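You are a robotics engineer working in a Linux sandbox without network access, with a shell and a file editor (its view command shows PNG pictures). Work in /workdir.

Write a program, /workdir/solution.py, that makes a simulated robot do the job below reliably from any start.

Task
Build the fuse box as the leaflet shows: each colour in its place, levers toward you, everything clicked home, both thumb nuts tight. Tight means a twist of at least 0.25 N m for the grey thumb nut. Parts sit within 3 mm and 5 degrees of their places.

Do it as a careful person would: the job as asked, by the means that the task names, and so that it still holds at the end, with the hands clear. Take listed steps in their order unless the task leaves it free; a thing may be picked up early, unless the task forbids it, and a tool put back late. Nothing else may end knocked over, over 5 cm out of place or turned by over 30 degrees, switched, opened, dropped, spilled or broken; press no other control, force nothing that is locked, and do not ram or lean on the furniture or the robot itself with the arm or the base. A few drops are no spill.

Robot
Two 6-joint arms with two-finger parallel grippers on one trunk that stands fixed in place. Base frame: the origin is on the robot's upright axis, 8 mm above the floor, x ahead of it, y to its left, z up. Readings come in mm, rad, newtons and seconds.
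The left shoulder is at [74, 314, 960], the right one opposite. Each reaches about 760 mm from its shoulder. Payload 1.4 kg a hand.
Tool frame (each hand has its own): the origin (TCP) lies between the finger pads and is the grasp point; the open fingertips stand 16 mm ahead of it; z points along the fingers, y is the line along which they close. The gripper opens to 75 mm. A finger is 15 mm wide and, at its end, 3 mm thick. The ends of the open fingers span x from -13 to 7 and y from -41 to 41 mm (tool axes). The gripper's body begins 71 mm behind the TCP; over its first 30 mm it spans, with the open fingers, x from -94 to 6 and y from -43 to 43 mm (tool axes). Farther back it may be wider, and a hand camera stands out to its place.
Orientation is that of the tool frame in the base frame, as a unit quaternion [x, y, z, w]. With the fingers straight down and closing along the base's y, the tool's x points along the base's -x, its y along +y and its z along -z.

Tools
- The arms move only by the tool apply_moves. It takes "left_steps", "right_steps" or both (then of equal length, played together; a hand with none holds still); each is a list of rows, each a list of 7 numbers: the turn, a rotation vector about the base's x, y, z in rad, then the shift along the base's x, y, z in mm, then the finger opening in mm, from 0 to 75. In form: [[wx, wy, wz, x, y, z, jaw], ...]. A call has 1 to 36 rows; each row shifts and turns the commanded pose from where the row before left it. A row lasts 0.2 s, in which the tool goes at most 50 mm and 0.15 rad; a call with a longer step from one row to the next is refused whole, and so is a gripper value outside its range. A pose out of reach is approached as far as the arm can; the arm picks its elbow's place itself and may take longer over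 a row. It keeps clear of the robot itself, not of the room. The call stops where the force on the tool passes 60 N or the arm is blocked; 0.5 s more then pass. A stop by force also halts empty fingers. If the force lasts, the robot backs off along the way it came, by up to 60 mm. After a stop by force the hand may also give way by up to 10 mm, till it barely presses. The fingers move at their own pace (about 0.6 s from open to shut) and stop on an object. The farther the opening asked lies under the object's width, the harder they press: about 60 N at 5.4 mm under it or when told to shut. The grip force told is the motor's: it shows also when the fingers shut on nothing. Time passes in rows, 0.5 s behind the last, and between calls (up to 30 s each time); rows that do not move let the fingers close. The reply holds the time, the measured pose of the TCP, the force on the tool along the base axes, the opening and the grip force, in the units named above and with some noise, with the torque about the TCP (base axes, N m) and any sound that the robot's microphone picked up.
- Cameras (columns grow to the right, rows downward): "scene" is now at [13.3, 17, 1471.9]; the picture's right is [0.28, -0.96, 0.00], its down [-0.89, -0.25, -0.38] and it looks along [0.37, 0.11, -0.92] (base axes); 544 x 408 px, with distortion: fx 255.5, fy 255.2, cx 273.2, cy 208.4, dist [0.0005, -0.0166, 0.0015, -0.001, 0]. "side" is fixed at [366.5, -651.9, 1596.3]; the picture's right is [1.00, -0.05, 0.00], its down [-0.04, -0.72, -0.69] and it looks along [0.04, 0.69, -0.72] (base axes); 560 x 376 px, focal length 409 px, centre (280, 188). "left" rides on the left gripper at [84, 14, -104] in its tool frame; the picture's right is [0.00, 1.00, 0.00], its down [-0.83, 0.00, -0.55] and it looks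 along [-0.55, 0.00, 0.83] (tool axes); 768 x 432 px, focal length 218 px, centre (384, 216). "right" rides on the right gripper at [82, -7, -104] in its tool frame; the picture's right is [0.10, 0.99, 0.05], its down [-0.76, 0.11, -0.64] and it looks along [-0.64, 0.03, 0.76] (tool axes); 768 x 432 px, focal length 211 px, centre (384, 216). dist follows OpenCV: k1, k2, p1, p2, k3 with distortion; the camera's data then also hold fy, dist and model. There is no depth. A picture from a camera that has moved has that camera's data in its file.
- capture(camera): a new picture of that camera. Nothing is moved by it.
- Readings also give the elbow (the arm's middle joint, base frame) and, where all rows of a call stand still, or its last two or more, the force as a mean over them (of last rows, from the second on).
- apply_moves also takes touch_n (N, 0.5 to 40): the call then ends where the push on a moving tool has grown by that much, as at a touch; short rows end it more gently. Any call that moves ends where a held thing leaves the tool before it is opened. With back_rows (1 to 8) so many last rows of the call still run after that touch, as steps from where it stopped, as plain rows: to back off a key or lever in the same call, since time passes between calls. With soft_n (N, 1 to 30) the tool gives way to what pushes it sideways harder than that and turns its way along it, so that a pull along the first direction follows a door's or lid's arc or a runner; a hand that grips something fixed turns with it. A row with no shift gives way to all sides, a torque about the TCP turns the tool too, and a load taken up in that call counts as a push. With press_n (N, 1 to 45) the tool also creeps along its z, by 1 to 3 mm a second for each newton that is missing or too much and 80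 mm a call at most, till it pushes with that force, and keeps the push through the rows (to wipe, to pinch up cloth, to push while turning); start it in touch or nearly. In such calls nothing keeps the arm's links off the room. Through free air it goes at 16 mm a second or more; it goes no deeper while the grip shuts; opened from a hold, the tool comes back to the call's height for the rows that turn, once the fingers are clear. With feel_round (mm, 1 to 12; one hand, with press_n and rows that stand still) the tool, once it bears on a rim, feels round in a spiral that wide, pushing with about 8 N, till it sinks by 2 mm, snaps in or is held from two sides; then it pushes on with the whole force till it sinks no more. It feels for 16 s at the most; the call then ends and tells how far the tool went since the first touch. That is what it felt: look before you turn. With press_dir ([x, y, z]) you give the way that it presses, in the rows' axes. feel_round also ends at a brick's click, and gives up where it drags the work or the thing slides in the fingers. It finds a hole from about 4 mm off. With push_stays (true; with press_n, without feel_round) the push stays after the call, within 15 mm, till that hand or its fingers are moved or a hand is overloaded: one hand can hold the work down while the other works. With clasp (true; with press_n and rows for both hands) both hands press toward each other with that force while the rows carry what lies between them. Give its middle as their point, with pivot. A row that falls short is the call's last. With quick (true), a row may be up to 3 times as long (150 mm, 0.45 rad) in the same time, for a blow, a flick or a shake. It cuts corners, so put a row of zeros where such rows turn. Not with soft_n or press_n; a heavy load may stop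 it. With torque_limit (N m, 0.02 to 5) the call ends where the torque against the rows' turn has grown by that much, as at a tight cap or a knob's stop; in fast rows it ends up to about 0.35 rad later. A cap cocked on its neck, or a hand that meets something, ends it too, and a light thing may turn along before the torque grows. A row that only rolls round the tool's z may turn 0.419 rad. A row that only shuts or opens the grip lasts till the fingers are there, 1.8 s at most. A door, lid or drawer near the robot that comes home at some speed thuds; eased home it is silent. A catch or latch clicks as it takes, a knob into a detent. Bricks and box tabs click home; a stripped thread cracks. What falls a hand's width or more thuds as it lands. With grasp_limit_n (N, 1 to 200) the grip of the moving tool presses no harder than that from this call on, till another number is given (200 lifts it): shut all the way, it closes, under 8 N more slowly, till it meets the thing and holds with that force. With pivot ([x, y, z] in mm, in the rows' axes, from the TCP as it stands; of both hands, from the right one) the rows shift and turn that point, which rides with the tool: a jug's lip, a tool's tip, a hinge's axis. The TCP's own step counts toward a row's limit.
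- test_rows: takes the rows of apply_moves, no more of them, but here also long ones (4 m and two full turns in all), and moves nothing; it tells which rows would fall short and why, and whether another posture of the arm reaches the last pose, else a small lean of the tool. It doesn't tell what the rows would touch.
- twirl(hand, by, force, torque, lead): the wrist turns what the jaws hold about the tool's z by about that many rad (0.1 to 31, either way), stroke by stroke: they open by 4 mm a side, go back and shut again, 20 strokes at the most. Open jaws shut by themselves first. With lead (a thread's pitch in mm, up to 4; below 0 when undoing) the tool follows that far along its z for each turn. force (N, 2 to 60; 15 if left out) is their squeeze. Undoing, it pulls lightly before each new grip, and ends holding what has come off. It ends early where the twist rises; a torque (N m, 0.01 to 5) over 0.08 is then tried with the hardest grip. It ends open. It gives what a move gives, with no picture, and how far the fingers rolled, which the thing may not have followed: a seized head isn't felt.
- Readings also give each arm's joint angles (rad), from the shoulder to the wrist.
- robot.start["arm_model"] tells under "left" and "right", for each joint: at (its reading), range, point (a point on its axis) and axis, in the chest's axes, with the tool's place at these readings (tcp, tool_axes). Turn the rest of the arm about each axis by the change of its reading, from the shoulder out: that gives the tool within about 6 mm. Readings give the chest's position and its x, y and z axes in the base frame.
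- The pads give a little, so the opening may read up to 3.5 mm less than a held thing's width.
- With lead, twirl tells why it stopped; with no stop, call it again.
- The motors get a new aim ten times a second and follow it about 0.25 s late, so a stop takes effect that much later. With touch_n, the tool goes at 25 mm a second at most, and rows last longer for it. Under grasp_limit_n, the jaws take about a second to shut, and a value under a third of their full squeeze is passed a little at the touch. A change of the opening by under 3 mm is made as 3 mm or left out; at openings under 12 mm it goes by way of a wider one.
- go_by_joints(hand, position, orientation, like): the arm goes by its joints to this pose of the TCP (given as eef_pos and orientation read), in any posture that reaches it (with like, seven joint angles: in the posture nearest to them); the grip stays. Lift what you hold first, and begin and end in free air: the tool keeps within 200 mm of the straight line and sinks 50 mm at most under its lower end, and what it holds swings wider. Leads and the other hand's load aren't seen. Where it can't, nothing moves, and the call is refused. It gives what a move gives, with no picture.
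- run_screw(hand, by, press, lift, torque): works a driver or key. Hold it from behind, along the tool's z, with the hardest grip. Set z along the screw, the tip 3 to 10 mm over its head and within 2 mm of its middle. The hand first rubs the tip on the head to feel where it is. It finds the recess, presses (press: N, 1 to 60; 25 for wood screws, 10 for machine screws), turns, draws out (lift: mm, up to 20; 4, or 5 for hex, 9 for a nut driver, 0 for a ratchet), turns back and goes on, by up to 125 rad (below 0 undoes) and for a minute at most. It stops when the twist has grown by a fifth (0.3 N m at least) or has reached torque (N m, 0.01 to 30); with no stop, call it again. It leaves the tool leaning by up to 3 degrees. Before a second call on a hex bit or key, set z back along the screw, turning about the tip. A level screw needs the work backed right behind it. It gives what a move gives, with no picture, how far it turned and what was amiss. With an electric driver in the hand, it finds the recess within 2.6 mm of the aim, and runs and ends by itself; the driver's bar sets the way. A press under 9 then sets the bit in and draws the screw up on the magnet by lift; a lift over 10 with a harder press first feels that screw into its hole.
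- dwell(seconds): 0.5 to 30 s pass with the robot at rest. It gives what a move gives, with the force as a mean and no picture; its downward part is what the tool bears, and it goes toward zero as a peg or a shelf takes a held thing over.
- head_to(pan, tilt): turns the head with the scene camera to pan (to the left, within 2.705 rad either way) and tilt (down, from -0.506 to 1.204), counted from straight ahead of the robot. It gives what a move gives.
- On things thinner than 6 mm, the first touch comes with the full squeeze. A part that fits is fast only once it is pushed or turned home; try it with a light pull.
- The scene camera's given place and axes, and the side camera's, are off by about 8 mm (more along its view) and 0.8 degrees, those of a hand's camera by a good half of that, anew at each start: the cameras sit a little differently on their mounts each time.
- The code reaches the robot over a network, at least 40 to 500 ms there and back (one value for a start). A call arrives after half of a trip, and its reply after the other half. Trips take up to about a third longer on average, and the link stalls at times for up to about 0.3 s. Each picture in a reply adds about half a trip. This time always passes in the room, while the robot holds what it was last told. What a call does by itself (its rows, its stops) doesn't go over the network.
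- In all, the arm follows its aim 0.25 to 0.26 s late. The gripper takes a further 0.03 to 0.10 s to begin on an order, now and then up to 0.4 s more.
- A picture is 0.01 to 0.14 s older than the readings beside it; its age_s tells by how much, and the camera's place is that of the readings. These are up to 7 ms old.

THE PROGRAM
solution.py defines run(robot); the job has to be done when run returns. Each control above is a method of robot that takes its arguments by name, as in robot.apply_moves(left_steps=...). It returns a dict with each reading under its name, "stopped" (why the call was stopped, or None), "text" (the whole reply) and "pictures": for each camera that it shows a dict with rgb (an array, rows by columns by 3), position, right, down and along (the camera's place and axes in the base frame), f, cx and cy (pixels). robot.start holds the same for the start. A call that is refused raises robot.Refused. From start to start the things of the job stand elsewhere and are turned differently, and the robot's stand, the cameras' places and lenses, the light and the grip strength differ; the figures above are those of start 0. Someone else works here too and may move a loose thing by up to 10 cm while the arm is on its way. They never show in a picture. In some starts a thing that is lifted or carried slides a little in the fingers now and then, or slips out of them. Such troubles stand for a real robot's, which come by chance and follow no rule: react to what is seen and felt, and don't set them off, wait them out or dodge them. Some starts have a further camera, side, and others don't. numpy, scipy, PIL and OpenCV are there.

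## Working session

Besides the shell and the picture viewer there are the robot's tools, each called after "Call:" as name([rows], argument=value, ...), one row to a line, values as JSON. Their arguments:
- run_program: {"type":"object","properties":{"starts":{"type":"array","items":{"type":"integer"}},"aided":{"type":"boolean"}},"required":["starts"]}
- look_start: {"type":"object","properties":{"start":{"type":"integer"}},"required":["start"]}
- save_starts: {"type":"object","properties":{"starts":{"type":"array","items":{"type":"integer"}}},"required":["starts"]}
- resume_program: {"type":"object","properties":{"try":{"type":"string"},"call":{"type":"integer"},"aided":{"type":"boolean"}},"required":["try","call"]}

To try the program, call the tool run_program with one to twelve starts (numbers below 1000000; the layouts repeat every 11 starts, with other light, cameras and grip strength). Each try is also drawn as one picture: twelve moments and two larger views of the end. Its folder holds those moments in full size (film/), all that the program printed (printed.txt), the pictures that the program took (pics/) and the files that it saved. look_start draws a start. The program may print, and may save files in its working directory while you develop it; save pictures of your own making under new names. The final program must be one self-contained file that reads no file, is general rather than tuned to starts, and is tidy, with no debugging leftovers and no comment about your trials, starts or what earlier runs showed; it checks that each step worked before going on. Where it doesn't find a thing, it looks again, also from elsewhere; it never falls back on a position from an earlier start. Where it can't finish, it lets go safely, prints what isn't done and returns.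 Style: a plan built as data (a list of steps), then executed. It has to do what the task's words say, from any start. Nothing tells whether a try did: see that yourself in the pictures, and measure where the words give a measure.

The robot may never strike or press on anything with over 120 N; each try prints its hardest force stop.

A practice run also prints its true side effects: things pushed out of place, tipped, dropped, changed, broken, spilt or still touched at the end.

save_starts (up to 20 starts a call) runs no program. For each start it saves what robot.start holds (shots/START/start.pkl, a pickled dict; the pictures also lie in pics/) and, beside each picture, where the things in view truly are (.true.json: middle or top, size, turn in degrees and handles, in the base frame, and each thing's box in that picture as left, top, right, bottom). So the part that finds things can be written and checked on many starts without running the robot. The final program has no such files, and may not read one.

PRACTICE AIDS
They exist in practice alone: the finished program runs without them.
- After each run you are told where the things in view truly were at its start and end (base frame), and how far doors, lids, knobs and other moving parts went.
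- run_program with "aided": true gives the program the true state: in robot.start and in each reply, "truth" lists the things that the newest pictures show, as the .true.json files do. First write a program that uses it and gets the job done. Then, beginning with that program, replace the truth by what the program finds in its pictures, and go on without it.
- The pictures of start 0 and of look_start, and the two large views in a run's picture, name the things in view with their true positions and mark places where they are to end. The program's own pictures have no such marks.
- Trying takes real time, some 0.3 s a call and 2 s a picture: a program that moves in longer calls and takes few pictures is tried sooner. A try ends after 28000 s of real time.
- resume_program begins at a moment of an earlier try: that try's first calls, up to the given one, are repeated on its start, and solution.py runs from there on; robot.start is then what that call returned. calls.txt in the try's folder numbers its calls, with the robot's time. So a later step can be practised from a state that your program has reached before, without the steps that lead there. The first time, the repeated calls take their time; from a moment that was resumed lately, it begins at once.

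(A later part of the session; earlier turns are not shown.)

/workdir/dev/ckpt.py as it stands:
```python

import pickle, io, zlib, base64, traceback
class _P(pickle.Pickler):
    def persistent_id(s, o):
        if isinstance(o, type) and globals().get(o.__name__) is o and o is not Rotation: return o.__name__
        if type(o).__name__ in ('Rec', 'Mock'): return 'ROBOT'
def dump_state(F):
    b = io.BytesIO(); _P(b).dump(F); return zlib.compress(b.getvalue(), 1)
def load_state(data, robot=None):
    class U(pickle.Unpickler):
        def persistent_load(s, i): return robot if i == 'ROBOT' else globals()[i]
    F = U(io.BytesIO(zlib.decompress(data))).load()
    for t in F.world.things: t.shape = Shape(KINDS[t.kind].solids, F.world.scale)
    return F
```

```bash
cd /workdir && cat dev/lib.py dev/rec.py
```

```text
import sys,time,os; sys.path.insert(0,'/workdir/dev')
from base import *
for f in sorted(glob.glob('/workdir/src/*.py'),key=lambda f:f.replace('_',' ')): exec(compile(open(f).read(),f,'exec'))
toolpose=reading_pose
def rundir(run,start=None): return glob.glob(f'/workdir/runs/{run:03d}_start'+('*' if start is None else str(start)))[0]
def overlay(v,E,s=2,win=None,Ms=None):
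    o=cv2.resize(v.rgb.astype(np.uint8),None,fx=s,fy=s,interpolation=cv2.INTER_CUBIC)
    for j,e in enumerate(E):
        off=e.places-(e.pixels*e.normal).sum(1)[:,None]; g=(e.trust*np.exp(-.5*off**2)).max(1) if len(off) else []
        for p,q in zip(e.pixels,g): cv2.circle(o,(int((p[0]*s-.5)*16),int((p[1]*s-.5)*16)),16 if s>=2 else 8,(0,255,0) if q>.25 else (255,0,0),-1,cv2.LINE_AA,4)
    if win: o=o[int(win[1]*s):int(win[3]*s),int(win[0]*s):int(win[2]*s)]
    return o
def loadlog(run,start=None):
    L=[]
    for f in sorted(glob.glob(rundir(run,start)+'/log[0-9]*.pkl')): L+=pickle.load(open(f,'rb'))
    return L
def decode(p): return dict(p,rgb=cv2.imdecode(p['rgb'],1)[:,:,::-1].copy())
def logviews(run,st,flipped=False):
    out=[]; last=None
    for e in loadlog(run,st):
        if 'left_eef_pos' in e['r']: last=e['r']
        if e['name']=='capture':
            for c,p in e['r']['pictures'].items():
                p=decode(p); v=View(flip(p) if flipped and c in SIDES else p); v.cam=c; v.last=last; v.e=e; v.pic=p
                if c in SIDES: v.tool=toolpose(last,c); v.w=last[c+'_gripper_width']
                out.append(v)
    return out
def load9(st):
    """views of run 9 in the board's frame"""
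    C=pickle.load(open(f'/workdir/dev/c9_{st}.pkl','rb')); V=logviews(9,st)[1:]; K=inv(C['board'])
    for v,P,T in zip(V,C['poses'],C['tools']):
        v.pose=K@P; v.own=[(Shape(fingers_model(v.w,range(3))),K@T),(Shape(palm_model(v.w)),K@T)]
    sh={k:Shape(KINDS[k].solids,C['scale']) for k in KINDS}
    return V,sh,[(sh['board'],np.eye(4)),(sh['base'],K@C['base']),(Shape(table_model()),np.eye(4))],C
exec(open('/workdir/dev/ckpt.py').read())
def fmt(T): return f"{T[:3,3].round(1).tolist()} {np.degrees(rotvec(T)).round(1).tolist()}"
def ck(run,st,n): return load_state(open(glob.glob(rundir(run,st)+f'/ck{n:04d}_*')[0],'rb').read())
def extra_text(r):
    return ' | '.join(l for l in r['text'].split('\n') if l and l!='taken' and not l.startswith(('left','right','clock','chest','head pan','stops so far')))
def calls(L,a,b,name=None):
    for e in L:
        if not a<=e['n']<=b: continue
        r=e['r']; kw=e['kw']
        if e['name']=='capture':
            s=''
            if name: s=' '.join(f"{t['centre']} y{t['yaw']:.0f} t{t['tilt']} {t['foot_top_z']}" for t in r.get('truth',[]) if name in t['name']).replace('.0','')
            if 'things' in e:
                B=inv(e['things'][1][1]); s+=''.join(f" | {k} {fmt(B@T)} {n} {u:.2f}" for k,T,n,u,h in e['things'] if h)+f" base {e['things'][1][3]:.2f}"
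            print(e['n'],'cap',kw['camera'][0],s); continue
        h=kw.get('hand') or ('left' if 'left_steps' in kw else 'right'); rows=np.array(kw.get(h+'_steps',[[0]*7]),float)
        print(e['n'],h[0],len(rows),rows[:,3:6].sum(0).round(1).tolist(),{k:v for k,v in kw.items() if 'steps' not in k and k!='press_dir'} or '','->',np.array(r[h+'_eef_pos']).tolist(),'F',np.round(r.get(h+'_mean force',r[h+'_wrist_force'])).astype(int).tolist(),'w',r[h+'_gripper_width'],extra_text(r)[:170])
def eview(e):
    c=e['kw']['camera']; v=View(decode(e['r']['pictures'][c]))
    if 'cam' in e: v.pose=e['cam']; v.develop(e['gain'],np.array([e['palette'][i] if n in GROUND else c for i,(n,c) in enumerate(PAINTS.items())],np.float32))
    return v
@cache
def kshape(k,s): return Shape(KINDS[k].solids,s)
def eitems(e):
    B=e['things'][0][1]
    return [(kshape(k,e['scale']),T) for k,T,*_ in e['things']]+[(Shape(fingers_model(w,range(3))+palm_model(w)),T) for T,w in e['hands'].values()]+[(Shape(table_model()),B),(Shape(leaflet_model(208,'white')),B@e['leaflet'])]
def show(L,ns,name='a',win=(234,20,534,220),s=2,mode='side',cols=None):
    ims=[]; D={e['n']:e for e in L}
    for n in ns:
        e=D[n]; v=eview(e); x0,y0,x1,y1=win or (0,0,*v.size)
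        up=lambda a:np.ascontiguousarray(cv2.resize(np.clip(a,0,255).astype(np.uint8),None,fx=s,fy=s,interpolation=cv2.INTER_CUBIC)[::-1,::-1])
        im=up(v.rgb[y0:y1,x0:x1]); more=[]
        if 'things' in e and mode!='raw':
            d=Drawing(v,eitems(e),(np.array([x0,y0]),np.array([x1,y1])),fine=max(int(s),1))
            if mode=='side': more=[up(d.rgb)]
            else:
                f=d.face[::-1,::-1]; m=(f!=np.roll(f,1,0))|(f!=np.roll(f,1,1)); m&=(np.add.outer(np.arange(len(m)),np.arange(m.shape[1]))%3==0); im[m]=(255,0,255)
        cv2.putText(im,str(n),(3,14),0,.5,(255,0,0),1); ims+=[im]+more
    sheet(ims,cols or 2,name)
def moves(L,name,tol=1.6):
    last=[]
    for e in L:
        if e['name']!='capture': continue
        for t in e['r'].get('truth',[]):
            if name in t['name'] and not any(np.abs(np.array(t['centre'])-c).max()<tol for c in last):
                last.append(t['centre']); print(e['n'],t['centre'],t['yaw'],t['tilt'],t['foot_top_z'])
def sounds(L): print([(e['n'],extra_text(e['r'])[:60]) for e in L if extra_text(e['r'])])
def tcalls(L,a,b,name,ref=None):
    """compact calls; truth of the nearest `name` to the held part, in the frame of the truth `ref`=(name, kit xyz of its centre)"""
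    out=[]; R=None
    for e in L:
        r=e['r']; kw=e['kw']
        if ref and 'things' in e:
            for t in r.get('truth',[]):
                if ref[0] in t['name']: B=e['things'][1][1]; R=pose(B[:3,:3],np.array(t['centre'])-B[:3,:3]@(np.array(ref[1])*e['scale']))
        if not a<=e['n']<=b: continue
        if e['name']=='capture':
            s=f"\n{e['n']} cap{kw['camera'][0]}"
            if 'things' in e:
                B=inv(e['things'][1][1]); H=[(k,T,n,u) for k,T,n,u,h in e['things'] if h]
                for k,T,n,u in H:
                    c=apply(T,kshape(k,e['scale']).middle); s+=f" est{apply(B,c).round(1).tolist()}{np.degrees(rotvec(B@T)).round(1).tolist()} {n}/{u:.2f}"
                    tt=[t for t in r.get('truth',[]) if name in t['name']]
                    if tt:
                        t=min(tt,key=lambda t:np.linalg.norm(t['centre']-c)); s+=f" true{(apply(inv(R),t['centre']) if R is not None else np.array(t['centre'])).round(1).tolist()} y{t['yaw']:.0f} t{t['tilt']}"
                s+=f" b{e['things'][1][3]:.2f}"
            out.append(s.replace(', ',',')); continue
        h=kw.get('hand') or ('left' if 'left_steps' in kw else 'right'); rows=np.array(kw.get(h+'_steps',[[0]*7]),float)
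        out.append(f" | {rows[:,3:6].sum(0).round().astype(int).tolist()}F{np.round(r.get(h+'_mean force',r[h+'_wrist_force'])).astype(int).tolist()}".replace(', ',',')+(f" w{r[h+'_gripper_width']}" if abs(rows[:,:6]).max()<1e-9 else '')+extra_text(r)[:70])
    print(''.join(out))
def crops(items,name='a',size=300,cols=4,mode='side',margin=10):
    """items: (entry, kind[, index]) -> real|model crops around that thing"""
    ims=[]
    for e,kind in items:
        v=eview(e); C=[T for k,T,*_ in e['things'] if k==kind]; T=min(C,key=lambda T:np.linalg.norm(T[:3,3]-apply(v.pose,[0,-30,150])))
        lo,hi=v.window([(kshape(kind,e['scale']),T)],margin); c=(lo+hi)//2; r=min(max(hi-lo)//2,214); c=np.clip(c,r,v.size-r); lo,hi=c-r,c+r
        up=lambda a:np.ascontiguousarray(cv2.resize(np.clip(a,0,255).astype(np.uint8),(size,size),interpolation=cv2.INTER_CUBIC)[::-1,::-1])
        im=up(v.rgb[lo[1]:hi[1],lo[0]:hi[0]]); cv2.putText(im,str(e['n']),(3,14),0,.5,(255,0,0),1); ims.append(im)
        if mode=='side': ims.append(up(Drawing(v,eitems(e),(lo,hi),fine=3).rgb))
    sheet(ims,cols,name)
def near(L,kind,d=200):
    return [(e['n'],round(np.linalg.norm(T[:3,3]-e['cam'][:3,3])),round(float(u),2),(h or '-')[0]) for e in L if 'things' in e for k,T,n,u,h in e['things'] if k==kind and n>20 and np.linalg.norm(T[:3,3]-e['cam'][:3,3])<d]
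exec(open('/workdir/dev/tune.py').read())
exec(open('/workdir/dev/det.py').read())

import pickle, time
class Rec:
    """dev only: records calls and replies in small files"""
    def __init__(s, robot):
        s._r = robot; s.start = robot.start; s.Refused = robot.Refused; s.log = []; s.n = 0; s.part = 0; s.size = 0; s.tag = ''
        s._add('start', {}, robot.start)
    def _add(s, name, kw, r):
        d = {k: v for k, v in r.items() if k != 'pictures'}; d['pictures'] = {}
        for c, p in (r.get('pictures') or {}).items():
            q = dict(p); q['rgb'] = cv2.imencode('.jpg', np.asarray(p['rgb'])[:, :, ::-1], [cv2.IMWRITE_JPEG_QUALITY, 96, cv2.IMWRITE_JPEG_SAMPLING_FACTOR, cv2.IMWRITE_JPEG_SAMPLING_FACTOR_444])[1]
            d['pictures'][c] = q; s.size += q['rgb'].size
        s.log.append(dict(n=s.n, name=name, kw=kw, r=d, tag=s.tag)); s.n += 1; s.size += 3000
    def note(s, **kw):
        s.log[-1].update(kw)
    def flush(s):
        pickle.dump(s.log, open(f'log{s.part:02d}.pkl', 'wb')); s.part += 1; s.log = []; s.size = 0
    def __getattr__(s, name):
        def call(**kw):
            if s.size > 12e6: s.flush()
            r = getattr(s._r, name)(**kw); s._add(name, kw, r); return r
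        return call
```

```bash
cd /workdir && ./q "
L=loadlog(15,6); tcalls(L,72,128,'grommet')
show(L,[73,80,81,87],win=(234,20,534,220),s=2)
"
```

```text
 | [230,139,38]F[-8,2,0]
73 capl est[-45.3,84.6,45.2][0.3,0.2,-0.1] 54/0.30 true[571.0,134.0,790.0] y-79 t1 b0.49 | [-1,-1,-9]F[-5,1,0] | [207,632,-125]F[-1,-2,1]
76 capl est[-45.4,81.7,34.8][-0.3,0.0,0.2] 60/0.29 true[568.0,134.0,779.0] y-79 t0 b0.45 | [1,0,-1]F[-7,1,0] | [0,0,-2]F[-7,2,0] | [0,0,-2]F[-7,2,0] | [0,0,-2]F[-7,1,0] | [0,0,-2]F[-7,2,0] | [0,0,-2]F[-6,2,0] | [0,0,-2]F[-6,2,-1] | [0,0,-2]F[-7,2,1]
85 capl est[-44.4,83.9,36.5][0.0,-0.2,0.1] 59/0.30 true[570.0,133.0,781.0] y-79 t0 b0.50 | [-1,0,-2]F[-6,2,1] | [-1,0,-2]F[-6,2,0] | [0,0,-4]F[-7,1,1] | [0,0,-4]F[-7,2,0] | [0,0,-4]F[-7,2,0] | [0,0,-4]F[-7,2,1] | [0,0,-4]F[-7,2,1] | [0,0,-4]F[-7,2,1] | [0,0,-4]F[-7,2,1] | [0,0,-4]F[-7,2,1] | [0,0,-4]F[-7,2,0] | [0,0,-4]F[-7,2,0] | [0,0,-4]F[-7,2,1] | [0,0,-4]F[-7,2,1]
100 capl est[-44.2,84.0,36.8][-0.0,-0.2,-0.1] 58/0.30 true[570.0,133.0,781.0] y-79 t0 b0.48 | [0,0,70]F[-6,2,-1]
102 capl est[-45.4,80.6,104.0][-0.5,-0.1,-0.1] 58/0.29 true[566.0,134.0,848.0] y-79 t0 b0.48
103 capl est[-45.4,80.5,104.1][-0.4,-0.2,-0.0] 57/0.29 true[566.0,134.0,848.0] y-79 t0 b0.48 | [2,0,-63]F[0,1,1] | [0,1,-7]F[4,-1,0] | [0,0,-1]F[4,-1,1] | [0,0,-1]F[4,0,0] | [0,0,-1]F[5,-2,0]
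109 capl est[-44.8,84.5,36.1][0.3,0.2,0.0] 52/0.31 true[570.0,134.0,780.0] y-79 t1 b0.48 | [-1,0,-2]F[5,-1,0] | [-1,0,-2]F[4,-1,0] | [-1,0,-2]F[5,0,0] | [0,0,-4]F[5,-1,0] | [0,0,-4]F[5,-1,0] | [0,0,-4]F[5,0,0] | [0,0,-4]F[5,-1,0] | [0,0,-4]F[5,-1,0] | [0,0,-4]F[5,0,0] | [0,0,-4]F[5,0,0] | [0,0,-4]F[5,-1,0] | [0,0,-4]F[4,-1,0] | [0,0,-4]F[4,0,0] | [0,0,-4]F[5,-1,0] | [0,0,-4]F[4,-1,0]
125 capl est[-44.7,84.5,36.2][0.3,0.3,0.0] 52/0.30 true[570.0,134.0,780.0] y-79 t1 b0.49 | [0,0,128]F[-3,0,-2] | [-253,-566,5]F[2,-3,2] | [-16,3,-101]F[-6,2,0]Traceback (most recent call last):
  File "/workdir/dev/q.py", line 1, in <module>
    exec(open('/workdir/dev/lib.py').read()); exec(sys.argv[1])
                                              ~~~~^^^^^^^^^^^^^
  File "<string>", line 3, in <module>
  File "<string>", line 64, in show
  File "<string>", line 53, in eview
KeyError: 'camera'
```

```bash
cd /workdir && ./q "
L=loadlog(15,6)
for n in (77,78,79,80,90,91,101,126): 
    e=L[n]; r=e['r']; print(n,np.array(e['kw'].get('left_steps',[[0]*7])).sum(0).round(3),r['left_eef_pos'],np.degrees(r['left_joint angles']).round(1), joints('left',reading_pose(r,'left'))[1].round(1))
print(L[91]['r']['text']); print(L[126]['r']['text'][:400])
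"
```

```text
77 [ 0.    -0.003 -0.002  0.792 -0.175 -0.811  0.   ] [569.6, 126.4, 800.4] [ 14.6  63.5   0.   49.1  64.3  90.1 114.9] 8.3
78 [ 0.     0.    -0.001 -0.455  0.042 -2.04   0.   ] [569.5, 126.4, 800.1] [ 14.6  63.5   0.   49.1  64.3  90.1 114.9] 8.3
79 [ 0.     0.    -0.001 -0.39   0.042 -1.845  0.   ] [569.5, 126.4, 800.1] [ 14.6  63.5   0.   49.1  64.3  90.1 114.9] 8.3
80 [ 0.     0.    -0.001 -0.39   0.042 -1.845  0.   ] [569.5, 126.4, 800.1] [ 14.6  63.5   0.   49.1  64.3  90.1 114.9] 8.3
90 [-0.    -0.    -0.     0.013 -0.003 -3.994  0.   ] [569.5, 126.4, 800.1] [ 14.6  63.5   0.   49.1  64.3  90.1 114.9] 8.3
91 [-0.    -0.    -0.     0.013 -0.003 -3.994  0.   ] [569.5, 126.4, 800.1] [ 14.6  63.5   0.   49.1  64.3  90.1 114.9] 8.3
101 [ 0.     0.    -0.    -0.223  0.059 69.716  0.   ] [568.9, 127.1, 868.3] [ 14.6  62.5   0.   35.5  79.   90.2 114.8] -0.6
126 [  0.      0.001   0.      0.241  -0.062 128.194   0.   ] [584.4, 123.4, 904.9] [ 14.7  64.3   0.   24.2  83.7  90.8 114.8] -8.1
clock: 207.4
left_eef_pos: [569.5, 126.4, 800.1]
left_orientation: [0.767, -0.641, 0.024, -0.012]
left_wrist_force: [-6.4, 2.6, 0.0]
left_mean force: [-6.86, 1.89, 0.71]
left_ft_torque: [-0.04, -0.04, 0.04]
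left_gripper_width: 11.0
left_grasp_force: 51.0
left_joint angles: [0.255, 1.108, 0.0, 0.857, 1.122, 1.573, 2.005]
left_elbow: [308.0, 235.0, 1077.7]
right_eef_pos: [502.8, 42.2, 960.3]
right_orientation: [0.755, -0.434, 0.428, -0.241]
right_wrist_force: [-1.6, -3.9, -0.2]
right_mean force: [-1.92, -4.42, -0.21]
right_ft_torque: [-0.05, 0.01, 0.0]
right_gripper_width: 15.2
right_grasp_force: 0.0
right_joint angles: [0.922, 0.691, 0.0, 1.457, 0.211, 2.328, -1.501]
right_elbow: [173.9, -149.9, 1163.0]
left joints allow a turn about the tool's z of: [0.0, 0.0]
chest position: [-0.0, 0.1, 959.9]
chest axes: [[1.0, 0.0, 0.0], [0.0, 1.0, 0.0], [0.0, 0.0, 1.0]]
head pan, tilt: [0.145, 1.014]
clock: 263.3
left_eef_pos: [584.4, 123.4, 904.9]
left_orientation: [0.765, -0.64, 0.058, -0.035]
left_wrist_force: [-2.8, 0.2, -1.7]
left_ft_torque: [-0.1, -0.53, 0.01]
left_gripper_width: 11.0
left_grasp_force: 50.2
left_joint angles: [0.257, 1.122, 0.0, 0.422, 1.461, 1.585, 2.004]
left_elbow: [309.1, 234.0, 1074.2]
left hand out of reach, approached as far as the arm can: row 19 (row 19: joint 4
```

```bash
cd /workdir && ./q "
L=loadlog(15,6); print(extra_text(L[126]['r'])); print([l for l in L[126]['r']['text'].split('\n') if 'out of reach' in l])
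def segs(r,s):
    T=reading_pose(r,s); q=joints(s,T)[0]; P=linkage(s,q)[1]
    return dict(upper=(P[1],P[2]),fore=(P[2],P[3]),link=(P[3],P[4]),body=(P[4],apply(T,[-44,0,-71])),fing=(apply(T,[-44,0,-71]),T[:3,3]),cam=(apply(T,[-44,0,-104]),apply(T,[84,0,-104])))
def dist(r):
    a,b=segs(r,'left'),segs(r,'right'); t=np.linspace(0,1,30)[:,None]
    d=sorted((round(cdist(p*t+q*(1-t),u*t+v*(1-t)).min()),i,j) for i,(p,q) in a.items() for j,(u,v) in b.items())
    return d[:4]
for n in (75,77,91,101,104): print(n,dist(L[n]['r']))
L=loadlog(15,8); tcalls(L,285,315,'sixteen')
for n in (290,300,314):
    if L[n]['name']!='capture': print(n,dist(L[n]['r']))
print([l for l in L[314]['r']['text'].split('\n') if 'out of reach' in l])
"
```

```text
['left hand out of reach, approached as far as the arm can: row 19 (row 19: joint 4 at its end (1 is at the shoulder); short by 7.0 mm and 0.0 rad)']
75 [(93, 'cam', 'fing'), (138, 'body', 'fing'), (138, 'link', 'fing'), (140, 'fore', 'body')]
77 [(93, 'cam', 'fing'), (138, 'body', 'fing'), (138, 'link', 'fing'), (140, 'fore', 'body')]
91 [(93, 'cam', 'fing'), (138, 'body', 'fing'), (138, 'link', 'fing'), (140, 'fore', 'body')]
101 [(77, 'cam', 'fing'), (135, 'fing', 'fing'), (139, 'body', 'fing'), (140, 'cam', 'body')]
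104 [(91, 'cam', 'fing'), (138, 'body', 'fing'), (138, 'link', 'fing'), (141, 'fore', 'body')]
 | [67,-155,80]F[-2,1,-1]
286 capl est[-29.2,0.8,122.0][0.6,-0.3,-0.5] 293/0.39 true[457.0,253.0,879.0] y-84 t1 b0.53 | [-1,2,0]F[-1,-1,-1] | [0,1,-6]F[1,-1,0] | [0,-1,-15]F[1,0,0] | [0,0,-16]F[0,0,0] | [0,0,-16]F[-1,0,0] | [0,0,-16]F[0,0,0] | [93,787,-61]F[-3,-8,0]
294 capr est[-31.4,0.3,53.4][-0.1,0.1,-0.1] 72/0.36 true[456.0,256.0,810.0] y-83 t0 b0.40
295 capl est[-31.3,0.5,53.5][-0.2,0.1,-0.0] 211/0.57 true[456.0,256.0,810.0] y-83 t0 b0.54 | [-1,3,-4]F[3,-2,-2]
297 capr est[-34.7,-0.5,48.6][0.2,-0.2,0.1] 66/0.31 true[455.0,258.0,805.0] y-83 t0 b0.41
298 capl est[-34.0,-0.8,48.6][0.1,-0.2,-0.1] 195/0.57 true[455.0,258.0,805.0] y-83 t0 b0.56 | [0,1,1]F[-2,1,-2] | [0,0,-1]F[0,0,0] | [0,0,0]F[2,-1,0] | [0,0,0]F[1,-1,0] | [0,0,-4]F[-1,0,1] | [0,0,-4]F[2,-1,3] | [0,0,-1]F[2,-1,4] | [0,0,-1]F[1,-1,5]
307 capr est[-35.6,-0.5,42.8][-0.3,0.3,-0.2] 58/0.35 true[455.0,260.0,800.0] y-84 t0 b0.41
308 capl est[-35.7,-0.1,43.2][-0.1,0.3,-0.1] 194/0.57 true[455.0,260.0,800.0] y-84 t0 b0.50 | [-1,-5,-6]F[-2,0,9] | [-3,-5,-6]F[4,-4,16] | [-1,-8,-7]F[-1,0,19] | [-2,-5,-6]F[2,-2,24] | [-1,-7,-6]F[2,-2,29] | [-1,-6,-5]F[2,-1,30]
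290 [(598, 'fore', 'upper'), (598, 'upper', 'upper'), (614, 'fore', 'fore'), (616, 'upper', 'fore')]
300 [(116, 'cam', 'fing'), (120, 'fore', 'body'), (124, 'fore', 'cam'), (124, 'fore', 'link')]
314 [(110, 'cam', 'fing'), (113, 'fore', 'body'), (116, 'fore', 'cam'), (117, 'fore', 'link')]
['left hand out of reach, approached as far as the arm can: row 1 (row 1: the arm would meet the other arm; short by 3.0 mm and 0.017 rad)']
```

View /workdir/runs/015_start8/film.png

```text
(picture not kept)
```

```bash
cd /workdir && ./q "
L=loadlog(15,3); tcalls(L,42,60,'grommet')
L6=loadlog(15,6); tcalls(L6,177,196,'grommet'); moves(L6[165:],'grommet')
print(near(L,'grommet'),near(L6[177:],'grommet'))
crops([(L[n],'grommet') for n in (43,52,54)]+[(L6[n],'grommet') for n in (184,186)],size=250,cols=4)
" 2>&1 | cut -c1-330; cat src/f_find.py
```

```text
 | [137,117,-188]F[-1,0,2]
43 capr b0.00 | [0,3,-8]F[-1,1,2]
45 capr b0.00 | [0,0,-14]F[-1,1,0]
47 capr b0.00 | [0,-1,0]F[-1,0,1] | [0,0,0]F[-2,1,1] w10.5 | [0,0,3]F[1,-2,-2] | [0,0,8]F[0,0,-2]
52 capr est[330.2,-90.0,16.2][-0.9,1.3,172.2] 56/0.31 true[361.0,-408.0,761.0] y-108 t0 b0.00 | [228,332,21]F[0,1,0]
54 capr est[-43.5,74.0,41.7][0.7,0.3,-179.8] 49/0.21 true[586.0,-68.0,787.0] y-100 t1 b0.50 | [-259,-145,11]F[-1,0,2] | [0,0,-45]F[-1,1,1]
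57 capr est[146.0,-159.9,1.8][82.4,35.9,10.2] 27/0.25 true[326.0,-215.0,746.0] y112 t1 b0.48 | [2,5,-3]F[-3,4,25] | [0,0,-19]F[-3,2,16]stopped in row 11 (right hand): the force on the tool passed its limit
 | [-168,318,-9]F[-2,-2,0]
178 capr est[60.1,-173.3,6.0][-0.1,-0.6,119.8] 73/0.37 true[339.0,-18.0,750.0] y-139 t1 b0.38 | [2,0,-4]F[-2,-1,2] | [0,0,-4]F[2,1,4] | [0,0,0]F[0,0,2] w20.1 | [0,0,10]F[0,0,-2] | [0,0,17]F[0,-1,-2]
184 capr b0.44 | [-80,-513,187]F[0,0,-1] | [84,-560,-186]F[-2,1,1]
187 capl b0.44
188 capl b0.42 | [0,0,-10]F[0,0,2]
190 capl b0.39 | [1,0,12]F[-2,3,1]
192 capl b0.37
193 capl b0.45 | [0,0,-10]F[0,-1,1]
195 capl b0.43 | [-2,3,14]F[2,-2,-2]
167 [543.0, 132.0, 755.0] -71.0 90 [749.0, 761.0]
167 [501.0, -328.0, 750.0] -145.0 0 [741.0, 759.0]
176 [500.0, -328.0, 758.0] -146.0 0 [750.0, 767.0]
178 [339.0, -18.0, 750.0] -139.0 1 [741.0, 759.0]
184 [340.0, -18.0, 741.0] -139.0 0 [733.0, 750.0]
[(43, 176, 0.38, '-'), (45, 167, 0.4, '-'), (47, 154, 0.28, '-'), (52, 153, 0.31, 'r'), (54, 152, 0.21, 'r'), (57, 144, 0.25, 'r')] [(178, 137, 0.37, 'r'), (184, 155, 0.57, '-'), (187, 179, 0.44, '-'), (188, 179, 0.44, '-'), (190, 173, 0.44, '-'), (192, 178, 0.44, '-'), (193, 178, 0.47, '-'), (195, 172, 0.45, '-'), (197, 175, 0.
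Traceback (most recent call last):
  File "/workdir/dev/q.py", line 1, in <module>
    exec(open('/workdir/dev/lib.py').read()); exec(sys.argv[1])
                                              ~~~~^^^^^^^^^^^^^
  File "<string>", line 5, in <module>
  File "<string>", line 109, in crops
  File "<string>", line 53, in eview
KeyError: 'camera'


# --------------------------------------------------------------------------------------------
# Finding things by their colours
# --------------------------------------------------------------------------------------------

BINS = (24, 56, 56)     # brightness and two hues
GROUND = ('wood', 'table', 'mat')


def colour_codes(rgb):
    light, *hues = np.moveaxis(np.log(rgb + 25) @ HUE_AXES, -1, 0)
    stretch = 27 / np.sqrt(np.hypot(*hues) + 0.12)
    places = [(light - 5.8) * 6] + [hue * stretch + 28 for hue in hues]
    return np.ravel_multi_index([place.astype(np.int32) for place in places], BINS, mode='clip')


@cache
def colour_odds(name, rgb):
    """Log odds of each colour code for a paint on faces that look sideways, and on faces that look up."""
    chance, tables, ground = np.random.default_rng(0), [], name in GROUND
    doubt, shadow = (0.1, 0.65) if ground else (0.25, 0.3)
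    for level, wander, bounce, gloss in ((0.56, 0.33, 0.085 if name == 'white' else 0.14, 0.02), (1, 0.17, 0.02, 0.08)):
        a, b, c, d, e = chance.normal(size=(5, 20000, 1))
        colour = np.mean(rgb) + (rgb - np.mean(rgb)) * np.exp(doubt * a)
        colour += chance.normal(size=colour.shape) * 0.2 * doubt * np.ptp(rgb)
        warmth = (bounce * abs(c) + 0.02 * np.roll(c, 1) - 0.01) * [0.8, 0, -1]
        colour *= level * np.exp(wander * b - shadow * np.maximum(e - 0.3, 0) + warmth)
        colour += (230 - colour) * gloss * np.maximum(d, 0) ** 2 * (not ground)
        if name == 'fir':       # it shows in thin lines only, which blend with what is around
            colour += (colour[:, 1:2] * [1.25, 1, 0.45] - colour) * np.clip(0.15 + 0.25 * np.roll(d, 2), 0, 0.6)
            colour *= np.exp(0.3 * d) * 0.8 / np.sqrt(level)
            colour += (PAINTS['wood'] - colour) * np.clip(0.2 * np.roll(d, 1), 0, 0.4)
        codes = colour_codes(np.clip(colour + chance.normal(size=colour.shape) * 2, 0, 255))
        density = gaussian_filter(np.bincount(codes, minlength=np.prod(BINS)).reshape(BINS).astype(float), 0.7)
        tables.append(np.log(60 * density / density.max() + 1).ravel())
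    return np.array(tables, np.float32)


def learn_colours(views, items):
    """From known items: gains that make a camera's white white, and the paints as it then shows them."""
    seen = {name: [] for name in ('white',) + GROUND}
    for view in views:
        drawing = Drawing(view, items + view.own, fine=1)
        paint = (drawing.paint * (drawing.rise > 0.9))[drawing.face]
        for name, found in seen.items():
            found.append(view.rgb[cv2.erode((paint == PAINT[name]).astype(np.uint8), np.ones((3, 3))) > 0][::7])
    palette = np.array(list(PAINTS.values()), np.float32)
    white = np.vstack(seen.pop('white'))
    cast = np.median(unit(white[white.max(1) <= max(250, np.percentile(white.max(1), 10))]), axis=0)
    gain = palette[PAINT['white']] / cast / np.percentile(np.linalg.norm(white, axis=1), 60)
    for name, found in seen.items():
        found = np.vstack(found) * gain
        hues = (np.log(found + 25) @ HUE_AXES)[:, 1:]
        commonest = np.median(hues, axis=0)
        for _ in range(6):
            near = np.linalg.norm(hues - commonest, axis=1)
            near = near <= np.percentile(near, 35)
            commonest = hues[near].mean(0)
        palette[PAINT[name]] = np.percentile(found[near], 60, axis=0)
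    return gain.astype(np.float32), palette


class Search:
    """Looks in several views for what the known items leave unexplained."""

    def __init__(self, views, world, without=()):
        self.views, self.ground, self.chance = views, world.ground, world.chance
        self.level = world.board.pose[2, 3]
        self.codes = [colour_codes(view.rgb) for view in views]
        self.odds = [np.array([colour_odds(name, tuple(rgb)) for name, rgb in zip(PAINTS, view.palette)])
                     for view in views]
        self.explain(world.items(without))

    def explain(self, items):
        self.items, self.known, self.nearness = items, [], []
        for view, code, odds in zip(self.views, self.codes, self.odds):
            drawing = Drawing(view, items + view.own, fine=1)
            paint = drawing.paint[drawing.face]
            known = odds[paint, (drawing.rise > 0.7).astype(int)[drawing.face], code]
            known = np.where(paint > 0, known, odds[1:].max((0, 1))[code] - 0.5)
            self.known.append(np.maximum(known, 0.7))
            self.nearness.append(drawing.nearness)

    def score(self, shape, poses, count=240):
        """From -1 to 1: how much better the pictures are explained with the shape at each pose."""
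        points, normals, paints = (a[:count] for a in shape.dots)
        points, normals = np.c_[points, np.ones(len(points))].T.astype(np.float32), normals.T.astype(np.float32)
        looks = (2 * paints + (poses[:, 2, :3] @ normals > 0.7)) * np.prod(BINS)
        total, weight = np.outer([-0.03, 0.1], np.full(len(poses), len(paints)))
        for view, code, odds, known, nearness in zip(self.views, self.codes, self.odds, self.known, self.nearness):
            M = (inv(view.pose) @ poses)[:, :3].astype(np.float32)
            middle = view.pixels(M[:, :, 3])
            some = np.flatnonzero((M[:, 2, 3] > 40) & (abs(middle - view.centre) < view.size * 0.6).all(1))
            local, facing = M[some] @ points, M[some, :, :3] @ normals
            near = 1 / np.maximum(local[:, 2], 10)
            u, v = ((local[:, k] * near * view.f + view.centre[k]).astype(np.int32) for k in (0, 1))
            inside = (u >= 0) & (u < view.size[0]) & (v >= 0) & (v < view.size[1])
            at = (v * view.size[0] + u) * inside
            share = np.maximum(-(local * facing).sum(1), 0) / (local ** 2).sum(1) * view.f
            share *= inside & (nearness.take(at) * (local[:, 2] - 6) < 1)
            gain = np.clip((odds.take(looks[some] + code.take(at)) - known.take(at)) / 2.5, -1, 1)
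            total[some] += (share * gain).sum(1)
            weight[some] += share.sum(1)
        return total / weight

    def evidence(self, shape, T):
        """How many pixels are explained better with the shape at this pose, less those explained worse."""
        total = 0.0
        for view, code, odds, known in zip(self.views, self.codes, self.odds, self.known):
            if view.shows(apply(T, shape.middle)):
                (u0, v0), (u1, v1) = window = view.window([(shape, T)], 1)
                drawing = Drawing(view, [(shape, T)] + self.items + view.own, window, fine=1)
                paint = drawing.paint[drawing.face]
                gain = odds[paint, (drawing.rise > 0.7).astype(int)[drawing.face], code[v0:v1, u0:u1]] - known[v0:v1, u0:u1]
                gain = np.where(np.isin(paint, FICKLE), np.maximum(2.5 - known[v0:v1, u0:u1], 0), gain)
                total += np.clip(gain / 2.5, -1, 1)[drawing.mask(0)].sum()
        return total

    def in_the_open(self, shape, poses):
        centres = poses[:, :3] @ [*shape.middle, 1]
        return np.all([(abs(apply(inv(T), centres + up * UP) - other.middle) > other.high - other.middle - 2).any(1)
                       for other, T in self.items if other.radius < 200 for up in (0, 20)], axis=0)

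    def merit(self, shape, rests, poses, count=240):
        """The score, less something for poses that lean, float or sink."""
        corners = poses[:, :3, :3] @ shape.corners[::3].T + poses[:, :3, 3:]
        level = self.ground(corners.transpose(0, 2, 1).reshape(-1, 3))[0].reshape(corners[:, 2].shape)
        height = (corners[:, 2] - level).min(1)
        lean = 1 - (poses[:, 2, :3] @ np.array(rests)[:, 2, :3].T).max(1)
        return self.score(shape, poses, count) - np.minimum(5 * lean, 0.1) - np.minimum((height - 1) ** 2 / 250, 0.6)

    def guesses(self, shape, rests, paint, count):
        """Resting poses that put a point of this paint on an unexplained pixel of its colour."""
        poses = [np.zeros((0, 4, 4))]
        points, normals, paints = shape.dots
        pairs = np.argwhere((np.array(rests)[:, 2, :3] @ normals.T > (0.5 if paint == 'white' else -0.5)) & (paints == PAINT[paint]))
        for view, code, odds, known in zip(self.views, self.codes, self.odds, self.known):
            own = odds[PAINT[paint], 1] if paint == 'white' else odds[PAINT[paint]].max(0)
            likely = (own > odds[1:].max((0, 1)) - 2)[code] & (own[code] > known + 1.5)
            pixels = np.argwhere(likely)[:, ::-1] + 0.5
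            spots = view.on_level(pixels, self.level + 20)
            pixels = pixels[self.ground(spots)[1] & (np.linalg.norm(spots - view.pose[:3, 3], axis=1) < 900)]
            if len(pixels) < 3 or not len(pairs):
                continue
            n = min(count // len(self.views), 50 * len(pixels))
            pixels = pixels[self.chance.integers(len(pixels), size=n)]
            rest, point = pairs[self.chance.integers(len(pairs), size=n)].T
            T = np.array(rests)[rest]
            T[:, :3, :3] = Rotation.from_rotvec(self.chance.uniform(0, 2 * np.pi, (n, 1)) * UP).as_matrix() @ T[:, :3, :3]
            arm = np.einsum('nij,nj->ni', T[:, :3, :3], points[point])
            rise = arm[:, 2:] - (T[:, 2, :3] @ shape.corners.T).min(1, keepdims=True)
            level = self.ground(view.on_level(pixels, self.level + rise))[0]
            T[:, :3, 3] = view.on_level(pixels, level[:, None] + rise) - arm
            poses.append(T[self.ground(T[:, :3, 3])[1]])
        return np.concatenate(poses)

    def improve(self, shape, rests, T):
        """Climbs from a pose to the best one nearby."""
        middle = shift(shape.middle)
        for size in (1.0, 0.8, 0.6, 0.45, 0.3, 0.2):
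            steps = self.chance.normal(size=(160, 6)) * self.freedom(shape) * size
            steps[0] = 0
            poses = np.tile(T @ middle, (len(steps), 1, 1))
            poses[:, :3, :3] = Rotation.from_rotvec(steps[:, 3:]).as_matrix() @ poses[:, :3, :3]
            poses[:, :3, 3] += steps[:, :3]
            best = np.argsort(-self.merit(shape, rests, poses @ inv(middle), 140))[:5]
            T = nudge(T @ middle, steps[best].mean(0)) @ inv(middle)
        return T

    @staticmethod
    def freedom(shape):
        """How far a roughly known pose may be off."""
        return np.r_[5, 5, 2, np.array([2, 2, 7]) / max(shape.radius, 20)]

    def settle(self, shape, T, reaches=(5, 3, 2)):
        """Fits a pose to the edges in the nearest views.  Gives it with the share of edges that were found."""
        centre = apply(T, shape.middle)
        views = sorted((v for v in self.views if v.shows(centre)), key=lambda v: np.linalg.norm(v.pose[:3, 3] - centre))
        for reach in reaches:
            sets = [Edges(Drawing(view, [(shape, T)] + self.items + view.own, view.window([(shape, T)], 8)), 0, reach)
                    for view in views[:7]]
            A = screws(inv(T) @ shift(centre)) * self.freedom(shape) * max(0.7, reach / 6)
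            x, _, support = adjust([[edges for edges in sets if len(edges.points)]], [T], np.zeros(6), A @ A.T)
            T = T @ twist(x)
        return T, support[0]

    def best(self, shape, rests, poses, count=8):
        """The best pose near any of these, with its merit by colours and by edges."""
        poses = poses[self.in_the_open(shape, poses)]
        for dots, kept in ((16, 5000), (60, 500), (240, 500)):
            poses = poses[np.argsort(-self.score(shape, poses, dots))[:kept]]
        found, tried = [], np.zeros(len(poses))
        while len(poses) and len(found) < 2 * count:
            found.append(self.improve(shape, rests, poses[0]))
            away = np.linalg.norm((poses - poses[0])[:, :3] @ [*shape.middle, 1], axis=1)
            alike = (poses[:, :3, :3] * poses[0, :3, :3]).sum((1, 2)) > 2.5
            tried += away < 50
            keep = ((away > 0.4 * shape.radius) | ~alike) & (tried < 5 + count * (away.max() < 50))
            poses, tried = poses[keep], tried[keep]
        found = np.reshape(found, (-1, 4, 4))
        scores = self.merit(shape, rests, found) - 2 * ~self.in_the_open(shape, found)
        best = [self.settle(shape, found[i]) for i in np.argsort(-scores)[:count] if scores[i] > -0.05]
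        best = [(self.merit(shape, rests, T[None])[0] + 2 * support, T) for T, support in best
                if support > 0.1 and self.in_the_open(shape, T[None])[0]]
        return max(best, key=lambda pair: pair[0], default=(0, None))

    def find(self, part, rests, paints, enough):
        """Where a part lies, if it is in sight.  Where it seems to be, all ways of lying are tried."""
        shape = part.shape
        merit, T = self.best(shape, rests, np.concatenate([self.guesses(shape, rests, paint, 30000) for paint in paints]))
        if 0.2 < merit < 1:
            x, y, _ = centre = apply(T, shape.middle)
            poses = np.array([turn('z', a) @ rest @ shift(-shape.middle) for rest in rests for a in range(0, 360, 5)])
            poses[:, 2, 3] += self.ground(centre)[0] - (poses[:, 2, :3] @ shape.corners.T + poses[:, 2, 3:]).min(1)
            poses = np.concatenate([shift(x + a, y + b, 0) @ poses for a in range(-8, 9, 4) for b in range(-8, 9, 4)])
            merit, T = max((merit, T), self.best(shape, rests, poses), key=lambda pair: pair[0])
        return self.make_out(part, T) if merit > enough else None

    def make_out(self, part, T, held=False):
        """This pose, or one that looks much like it and agrees better with the pictures."""
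        shape, kind = part.shape, KINDS[part.kind]
        ups = np.array([(rest @ twin)[2, :3] for rest in kind.rests for twin in kind.twins])
        others = [T @ A for A in kind.look_alikes]
        if not held:
            others = [shift((apply(T, shape.corners).min(0) - apply(U, shape.corners).min(0)) * UP) @ U
                      for U in others if (ups @ U[2, :3]).max() > 0.8]

        def worth(U, support):
            return max(self.evidence(shape, U), 0) * (support + 0.3) * (1 if held or U[2, 2] > -0.7 else 0.6)

        found = [(1.02 * worth(*self.settle(shape, T)), T)]
        found += [(worth(U, support), U) for U, support in (self.settle(shape, U) for U in others)]
        return max(found, key=lambda pair: pair[0])[1]


def from_above(view, image, z, x, y):
    """The image laid onto the level z, in steps of 3 mm."""
    X, Y = np.meshgrid(np.arange(*x, 3.0), np.arange(*y, 3.0), indexing='ij')
    return np.log(sample(image, view.project(np.dstack([X, Y, np.full(X.shape, z)]))) + 25)


def find_base(view, shapes, guess, distance, turns):
    """The base's rough pose near a guess, by comparing top views.  Gives the likeness and the pose."""
    x, y, z = guess[:3, 3].round() + 8 * UP
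    seen = from_above(view, view.rgb, z, (x - 120 - distance, x + 120 + distance),
                      (y - 150 - distance, y + 150 + distance))
    found = []
    for angle in turns:
        T = guess @ turn('z', angle)
        drawn = Drawing(view, [(shape, T) for shape in shapes], fine=1).rgb
        model = from_above(view, drawn, z, (x - 120, x + 120), (y - 150, y + 150))
        _, likeness, _, (j, i) = cv2.minMaxLoc(cv2.matchTemplate(seen, model, cv2.TM_CCOEFF_NORMED))
        found.append((likeness, shift(3 * i - distance, 3 * j - distance, 0) @ T))
    return max(found, key=lambda pair: pair[0])
```

```bash
cd /workdir && ./q "
L=loadlog(15,3); L6=loadlog(15,6); L0=loadlog(15,0); L1=loadlog(15,1)
crops([(L[n],'grommet') for n in (43,52,54,57)]+[(L6[n],'grommet') for n in (187,190)],size=250,cols=4)
for st in (0,1):
    F=ck(15,st,41); W=F.world
    print(st,[fmt(p.pose@shift(p.shape.middle)) for p in W.parts if p.kind=='grommet' and p.rel is not None],[p.pose[2,:3].round(2) for p in W.parts if p.kind=='grommet' and p.rel is not None],fmt(W.base.pose))
for e in (L6[184],L6[187],L6[190],[e for e in L1 if 'things' in e][-1]): print([(fmt(T),T[2,:3].round(2)) for k,T,*_ in e['things'] if k=='grommet'], e['things'][0][1][2,3])
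"; grep -n "def grommet_model" -A8 src/c_models.py
```

```text
0 ['[108.0, 403.3, 737.9] [69.6, 69.7, 69.9]'] [array([ 0.01,  1.  , -0.01])] [477.1, 182.8, 742.0] [-0.1, 0.1, -76.5]
1 ['[537.0, -187.1, 745.6] [0.2, 0.6, -116.7]', '[116.6, 416.7, 737.7] [67.6, -69.3, -71.4]'] [array([-0.01, -0.01,  1.  ]), array([-0.  ,  1.  ,  0.03])] [458.3, 220.0, 741.8] [-0.0, 0.2, -81.0]
[('[329.2, -20.3, 739.0] [-0.4, 0.1, 41.2]', array([-0.  , -0.01,  1.  ])), ('[566.7, 132.7, 756.5] [0.3, -0.0, -77.8]', array([-0.,  0.,  1.]))] 749.5901429205986
[('[329.8, -21.0, 739.7] [-0.3, -0.3, -138.5]', array([0., 0., 1.])), ('[567.0, 132.4, 756.9] [0.3, -0.0, -77.8]', array([-0.,  0.,  1.]))] 750.0352677318527
[('[329.6, -20.8, 739.9] [-0.1, -0.1, -138.6]', array([0., 0., 1.])), ('[567.1, 132.3, 757.1] [0.3, -0.0, -77.8]', array([-0.,  0.,  1.]))] 750.2273490045278
[('[530.6, 279.6, 748.4] [0.2, -0.8, 99.4]', array([ 0.01, -0.01,  1.  ])), ('[122.8, 417.0, 738.0] [67.7, -69.2, -71.3]', array([-0.  ,  1.  ,  0.03]))] 742.1963178041206
93:def grommet_model():
94-    flanges = [block(17.1, (k * 2.6, k * 5.6), (0, 16.2), 'black') for k in (-1, 1)]
95-    return [block(13.6, 2.6, (0, 16.1), 'black')] + flanges
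96-
97-
98-def strip_model():
99-    fields = [(-5.5, -3.5, 'ink')] + [(i - 3.5, i - 2.5, colour) for i, colour in enumerate(ROW)]
100-    return [block(95.7, 7.7, (0, 9.8), 'white')] + [
101-        decal((a * PITCH + 1.1, b * PITCH - 1.1), (0.9, 6.5), 9.8, colour) for a, b, colour in fields]
```

View /workdir/v/a.png

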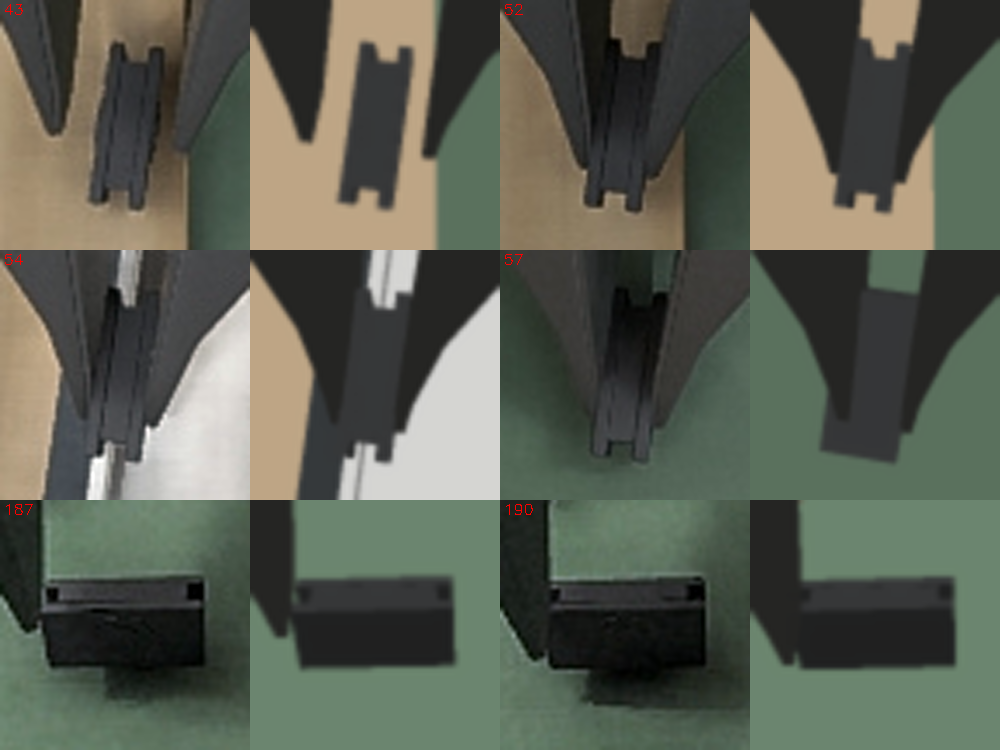

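```bash
cd /workdir && grep -n "def trunk_model" -A6 src/c_models.py; grep -n "def table_model" -A6 src/c_models.py; ./q "
L0=loadlog(15,0); print([(e['n'],e['kw']['camera'][0]) for e in L0 if e['name']=='capture'])
V=logviews(15,0); sheet([np.ascontiguousarray(V[i].rgb[::-1,::-1].astype(np.uint8)) for i in (7,8,17,18)],2,'a')
import itertools
for run,st in ((15,6),(15,8),(14,8),(14,2),(13,6),(15,1)):
    L=loadlog(run,st); aim={s:reading_pose(L[0]['r'],s) for s in SIDES}; out=[]; free=[]
    for e in L:
        if e['name']!='apply_moves': continue
        r=e['r']; s='left' if 'left_steps' in e['kw'] else 'right'
        for row in e['kw'][s+'_steps']: aim[s]=nudge(aim[s],np.roll(row[:6],3))
        T=reading_pose(r,s); d=aim[s][:3,3]-T[:3,3]; F=np.array(r.get(s+'_mean force',r[s+'_wrist_force'])); n=np.linalg.norm(d)
        if r['stopped'] or 'out of reach' in r['text']: aim[s]=T; continue
        out.append((round(n-2.5*max(-F@d/n,0),1),e['n']))
        if abs(F[2])<3: free.append(n)
    print(run,st,[(float(a),b) for a,b in sorted(out)[::-1][:5]],np.percentile(free,[50,90,99]).round(1))
"
```

```text
33:def trunk_model():
34-    return [block((0, 180), 420, (800, 905), 'hand'), block((0, 130), 230, (800, 1500), 'hand')]
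35-
36-
37-def board_model():
38-    holders = [block((k * 53.5, k * 68.2), (y + j * 1.9, y + j * 5.3), (BOARD_Z, 7.9), 'oak')
39-               for k in (-1, 1) for j in (-1, 1) for y in (133.5, 183.6)]
24:def table_model():
25-    outline = np.array([[-640, -360, 0], [565, -360, 0], [565, 85, 0], [190, 420, 0], [-640, 420, 0]], float)
26-    return [(outline - 30 * UP, outline + TABLE_Z * UP, 'table')]
27-
28-
29-def leaflet_model(half, paint):
30-    return moved(turn('x', -30), [block(half, (0, 2), (0, 1.414 * half), paint)])
[(3, 's'), (5, 'l'), (7, 'l'), (9, 'l'), (11, 'l'), (13, 'l'), (15, 'l'), (17, 'l'), (19, 'l'), (21, 'l'), (24, 'r'), (26, 'r'), (28, 'r'), (30, 'r'), (32, 'r'), (34, 'r'), (36, 'r'), (38, 'r'), (40, 'r')]
15 6 [(124.1, 124), (119.8, 123), (117.3, 122), (112.2, 121), (108.9, 120)] [  5.   76.9 120.6]
15 8 [(6.5, 213), (4.2, 216), (3.0, 205), (2.7, 230), (2.7, 187)] [1.6 2.8 6.4]
14 8 [(5.1, 514), (4.8, 539), (4.7, 577), (4.5, 518), (4.4, 601)] [2.4 4.1 5.4]
14 2 [(5.0, 194), (4.9, 204), (4.9, 202), (4.8, 208), (4.8, 201)] [2.1 4.7 5.4]
13 6 [(12.0, 380), (9.7, 349), (9.5, 379), (9.5, 350), (7.8, 348)] [1.7 3.4 9. ]
15 1 [(2.7, 57), (2.4, 29), (1.8, 74), (1.7, 89), (1.5, 25)] [1.3 2.  2.6]
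```

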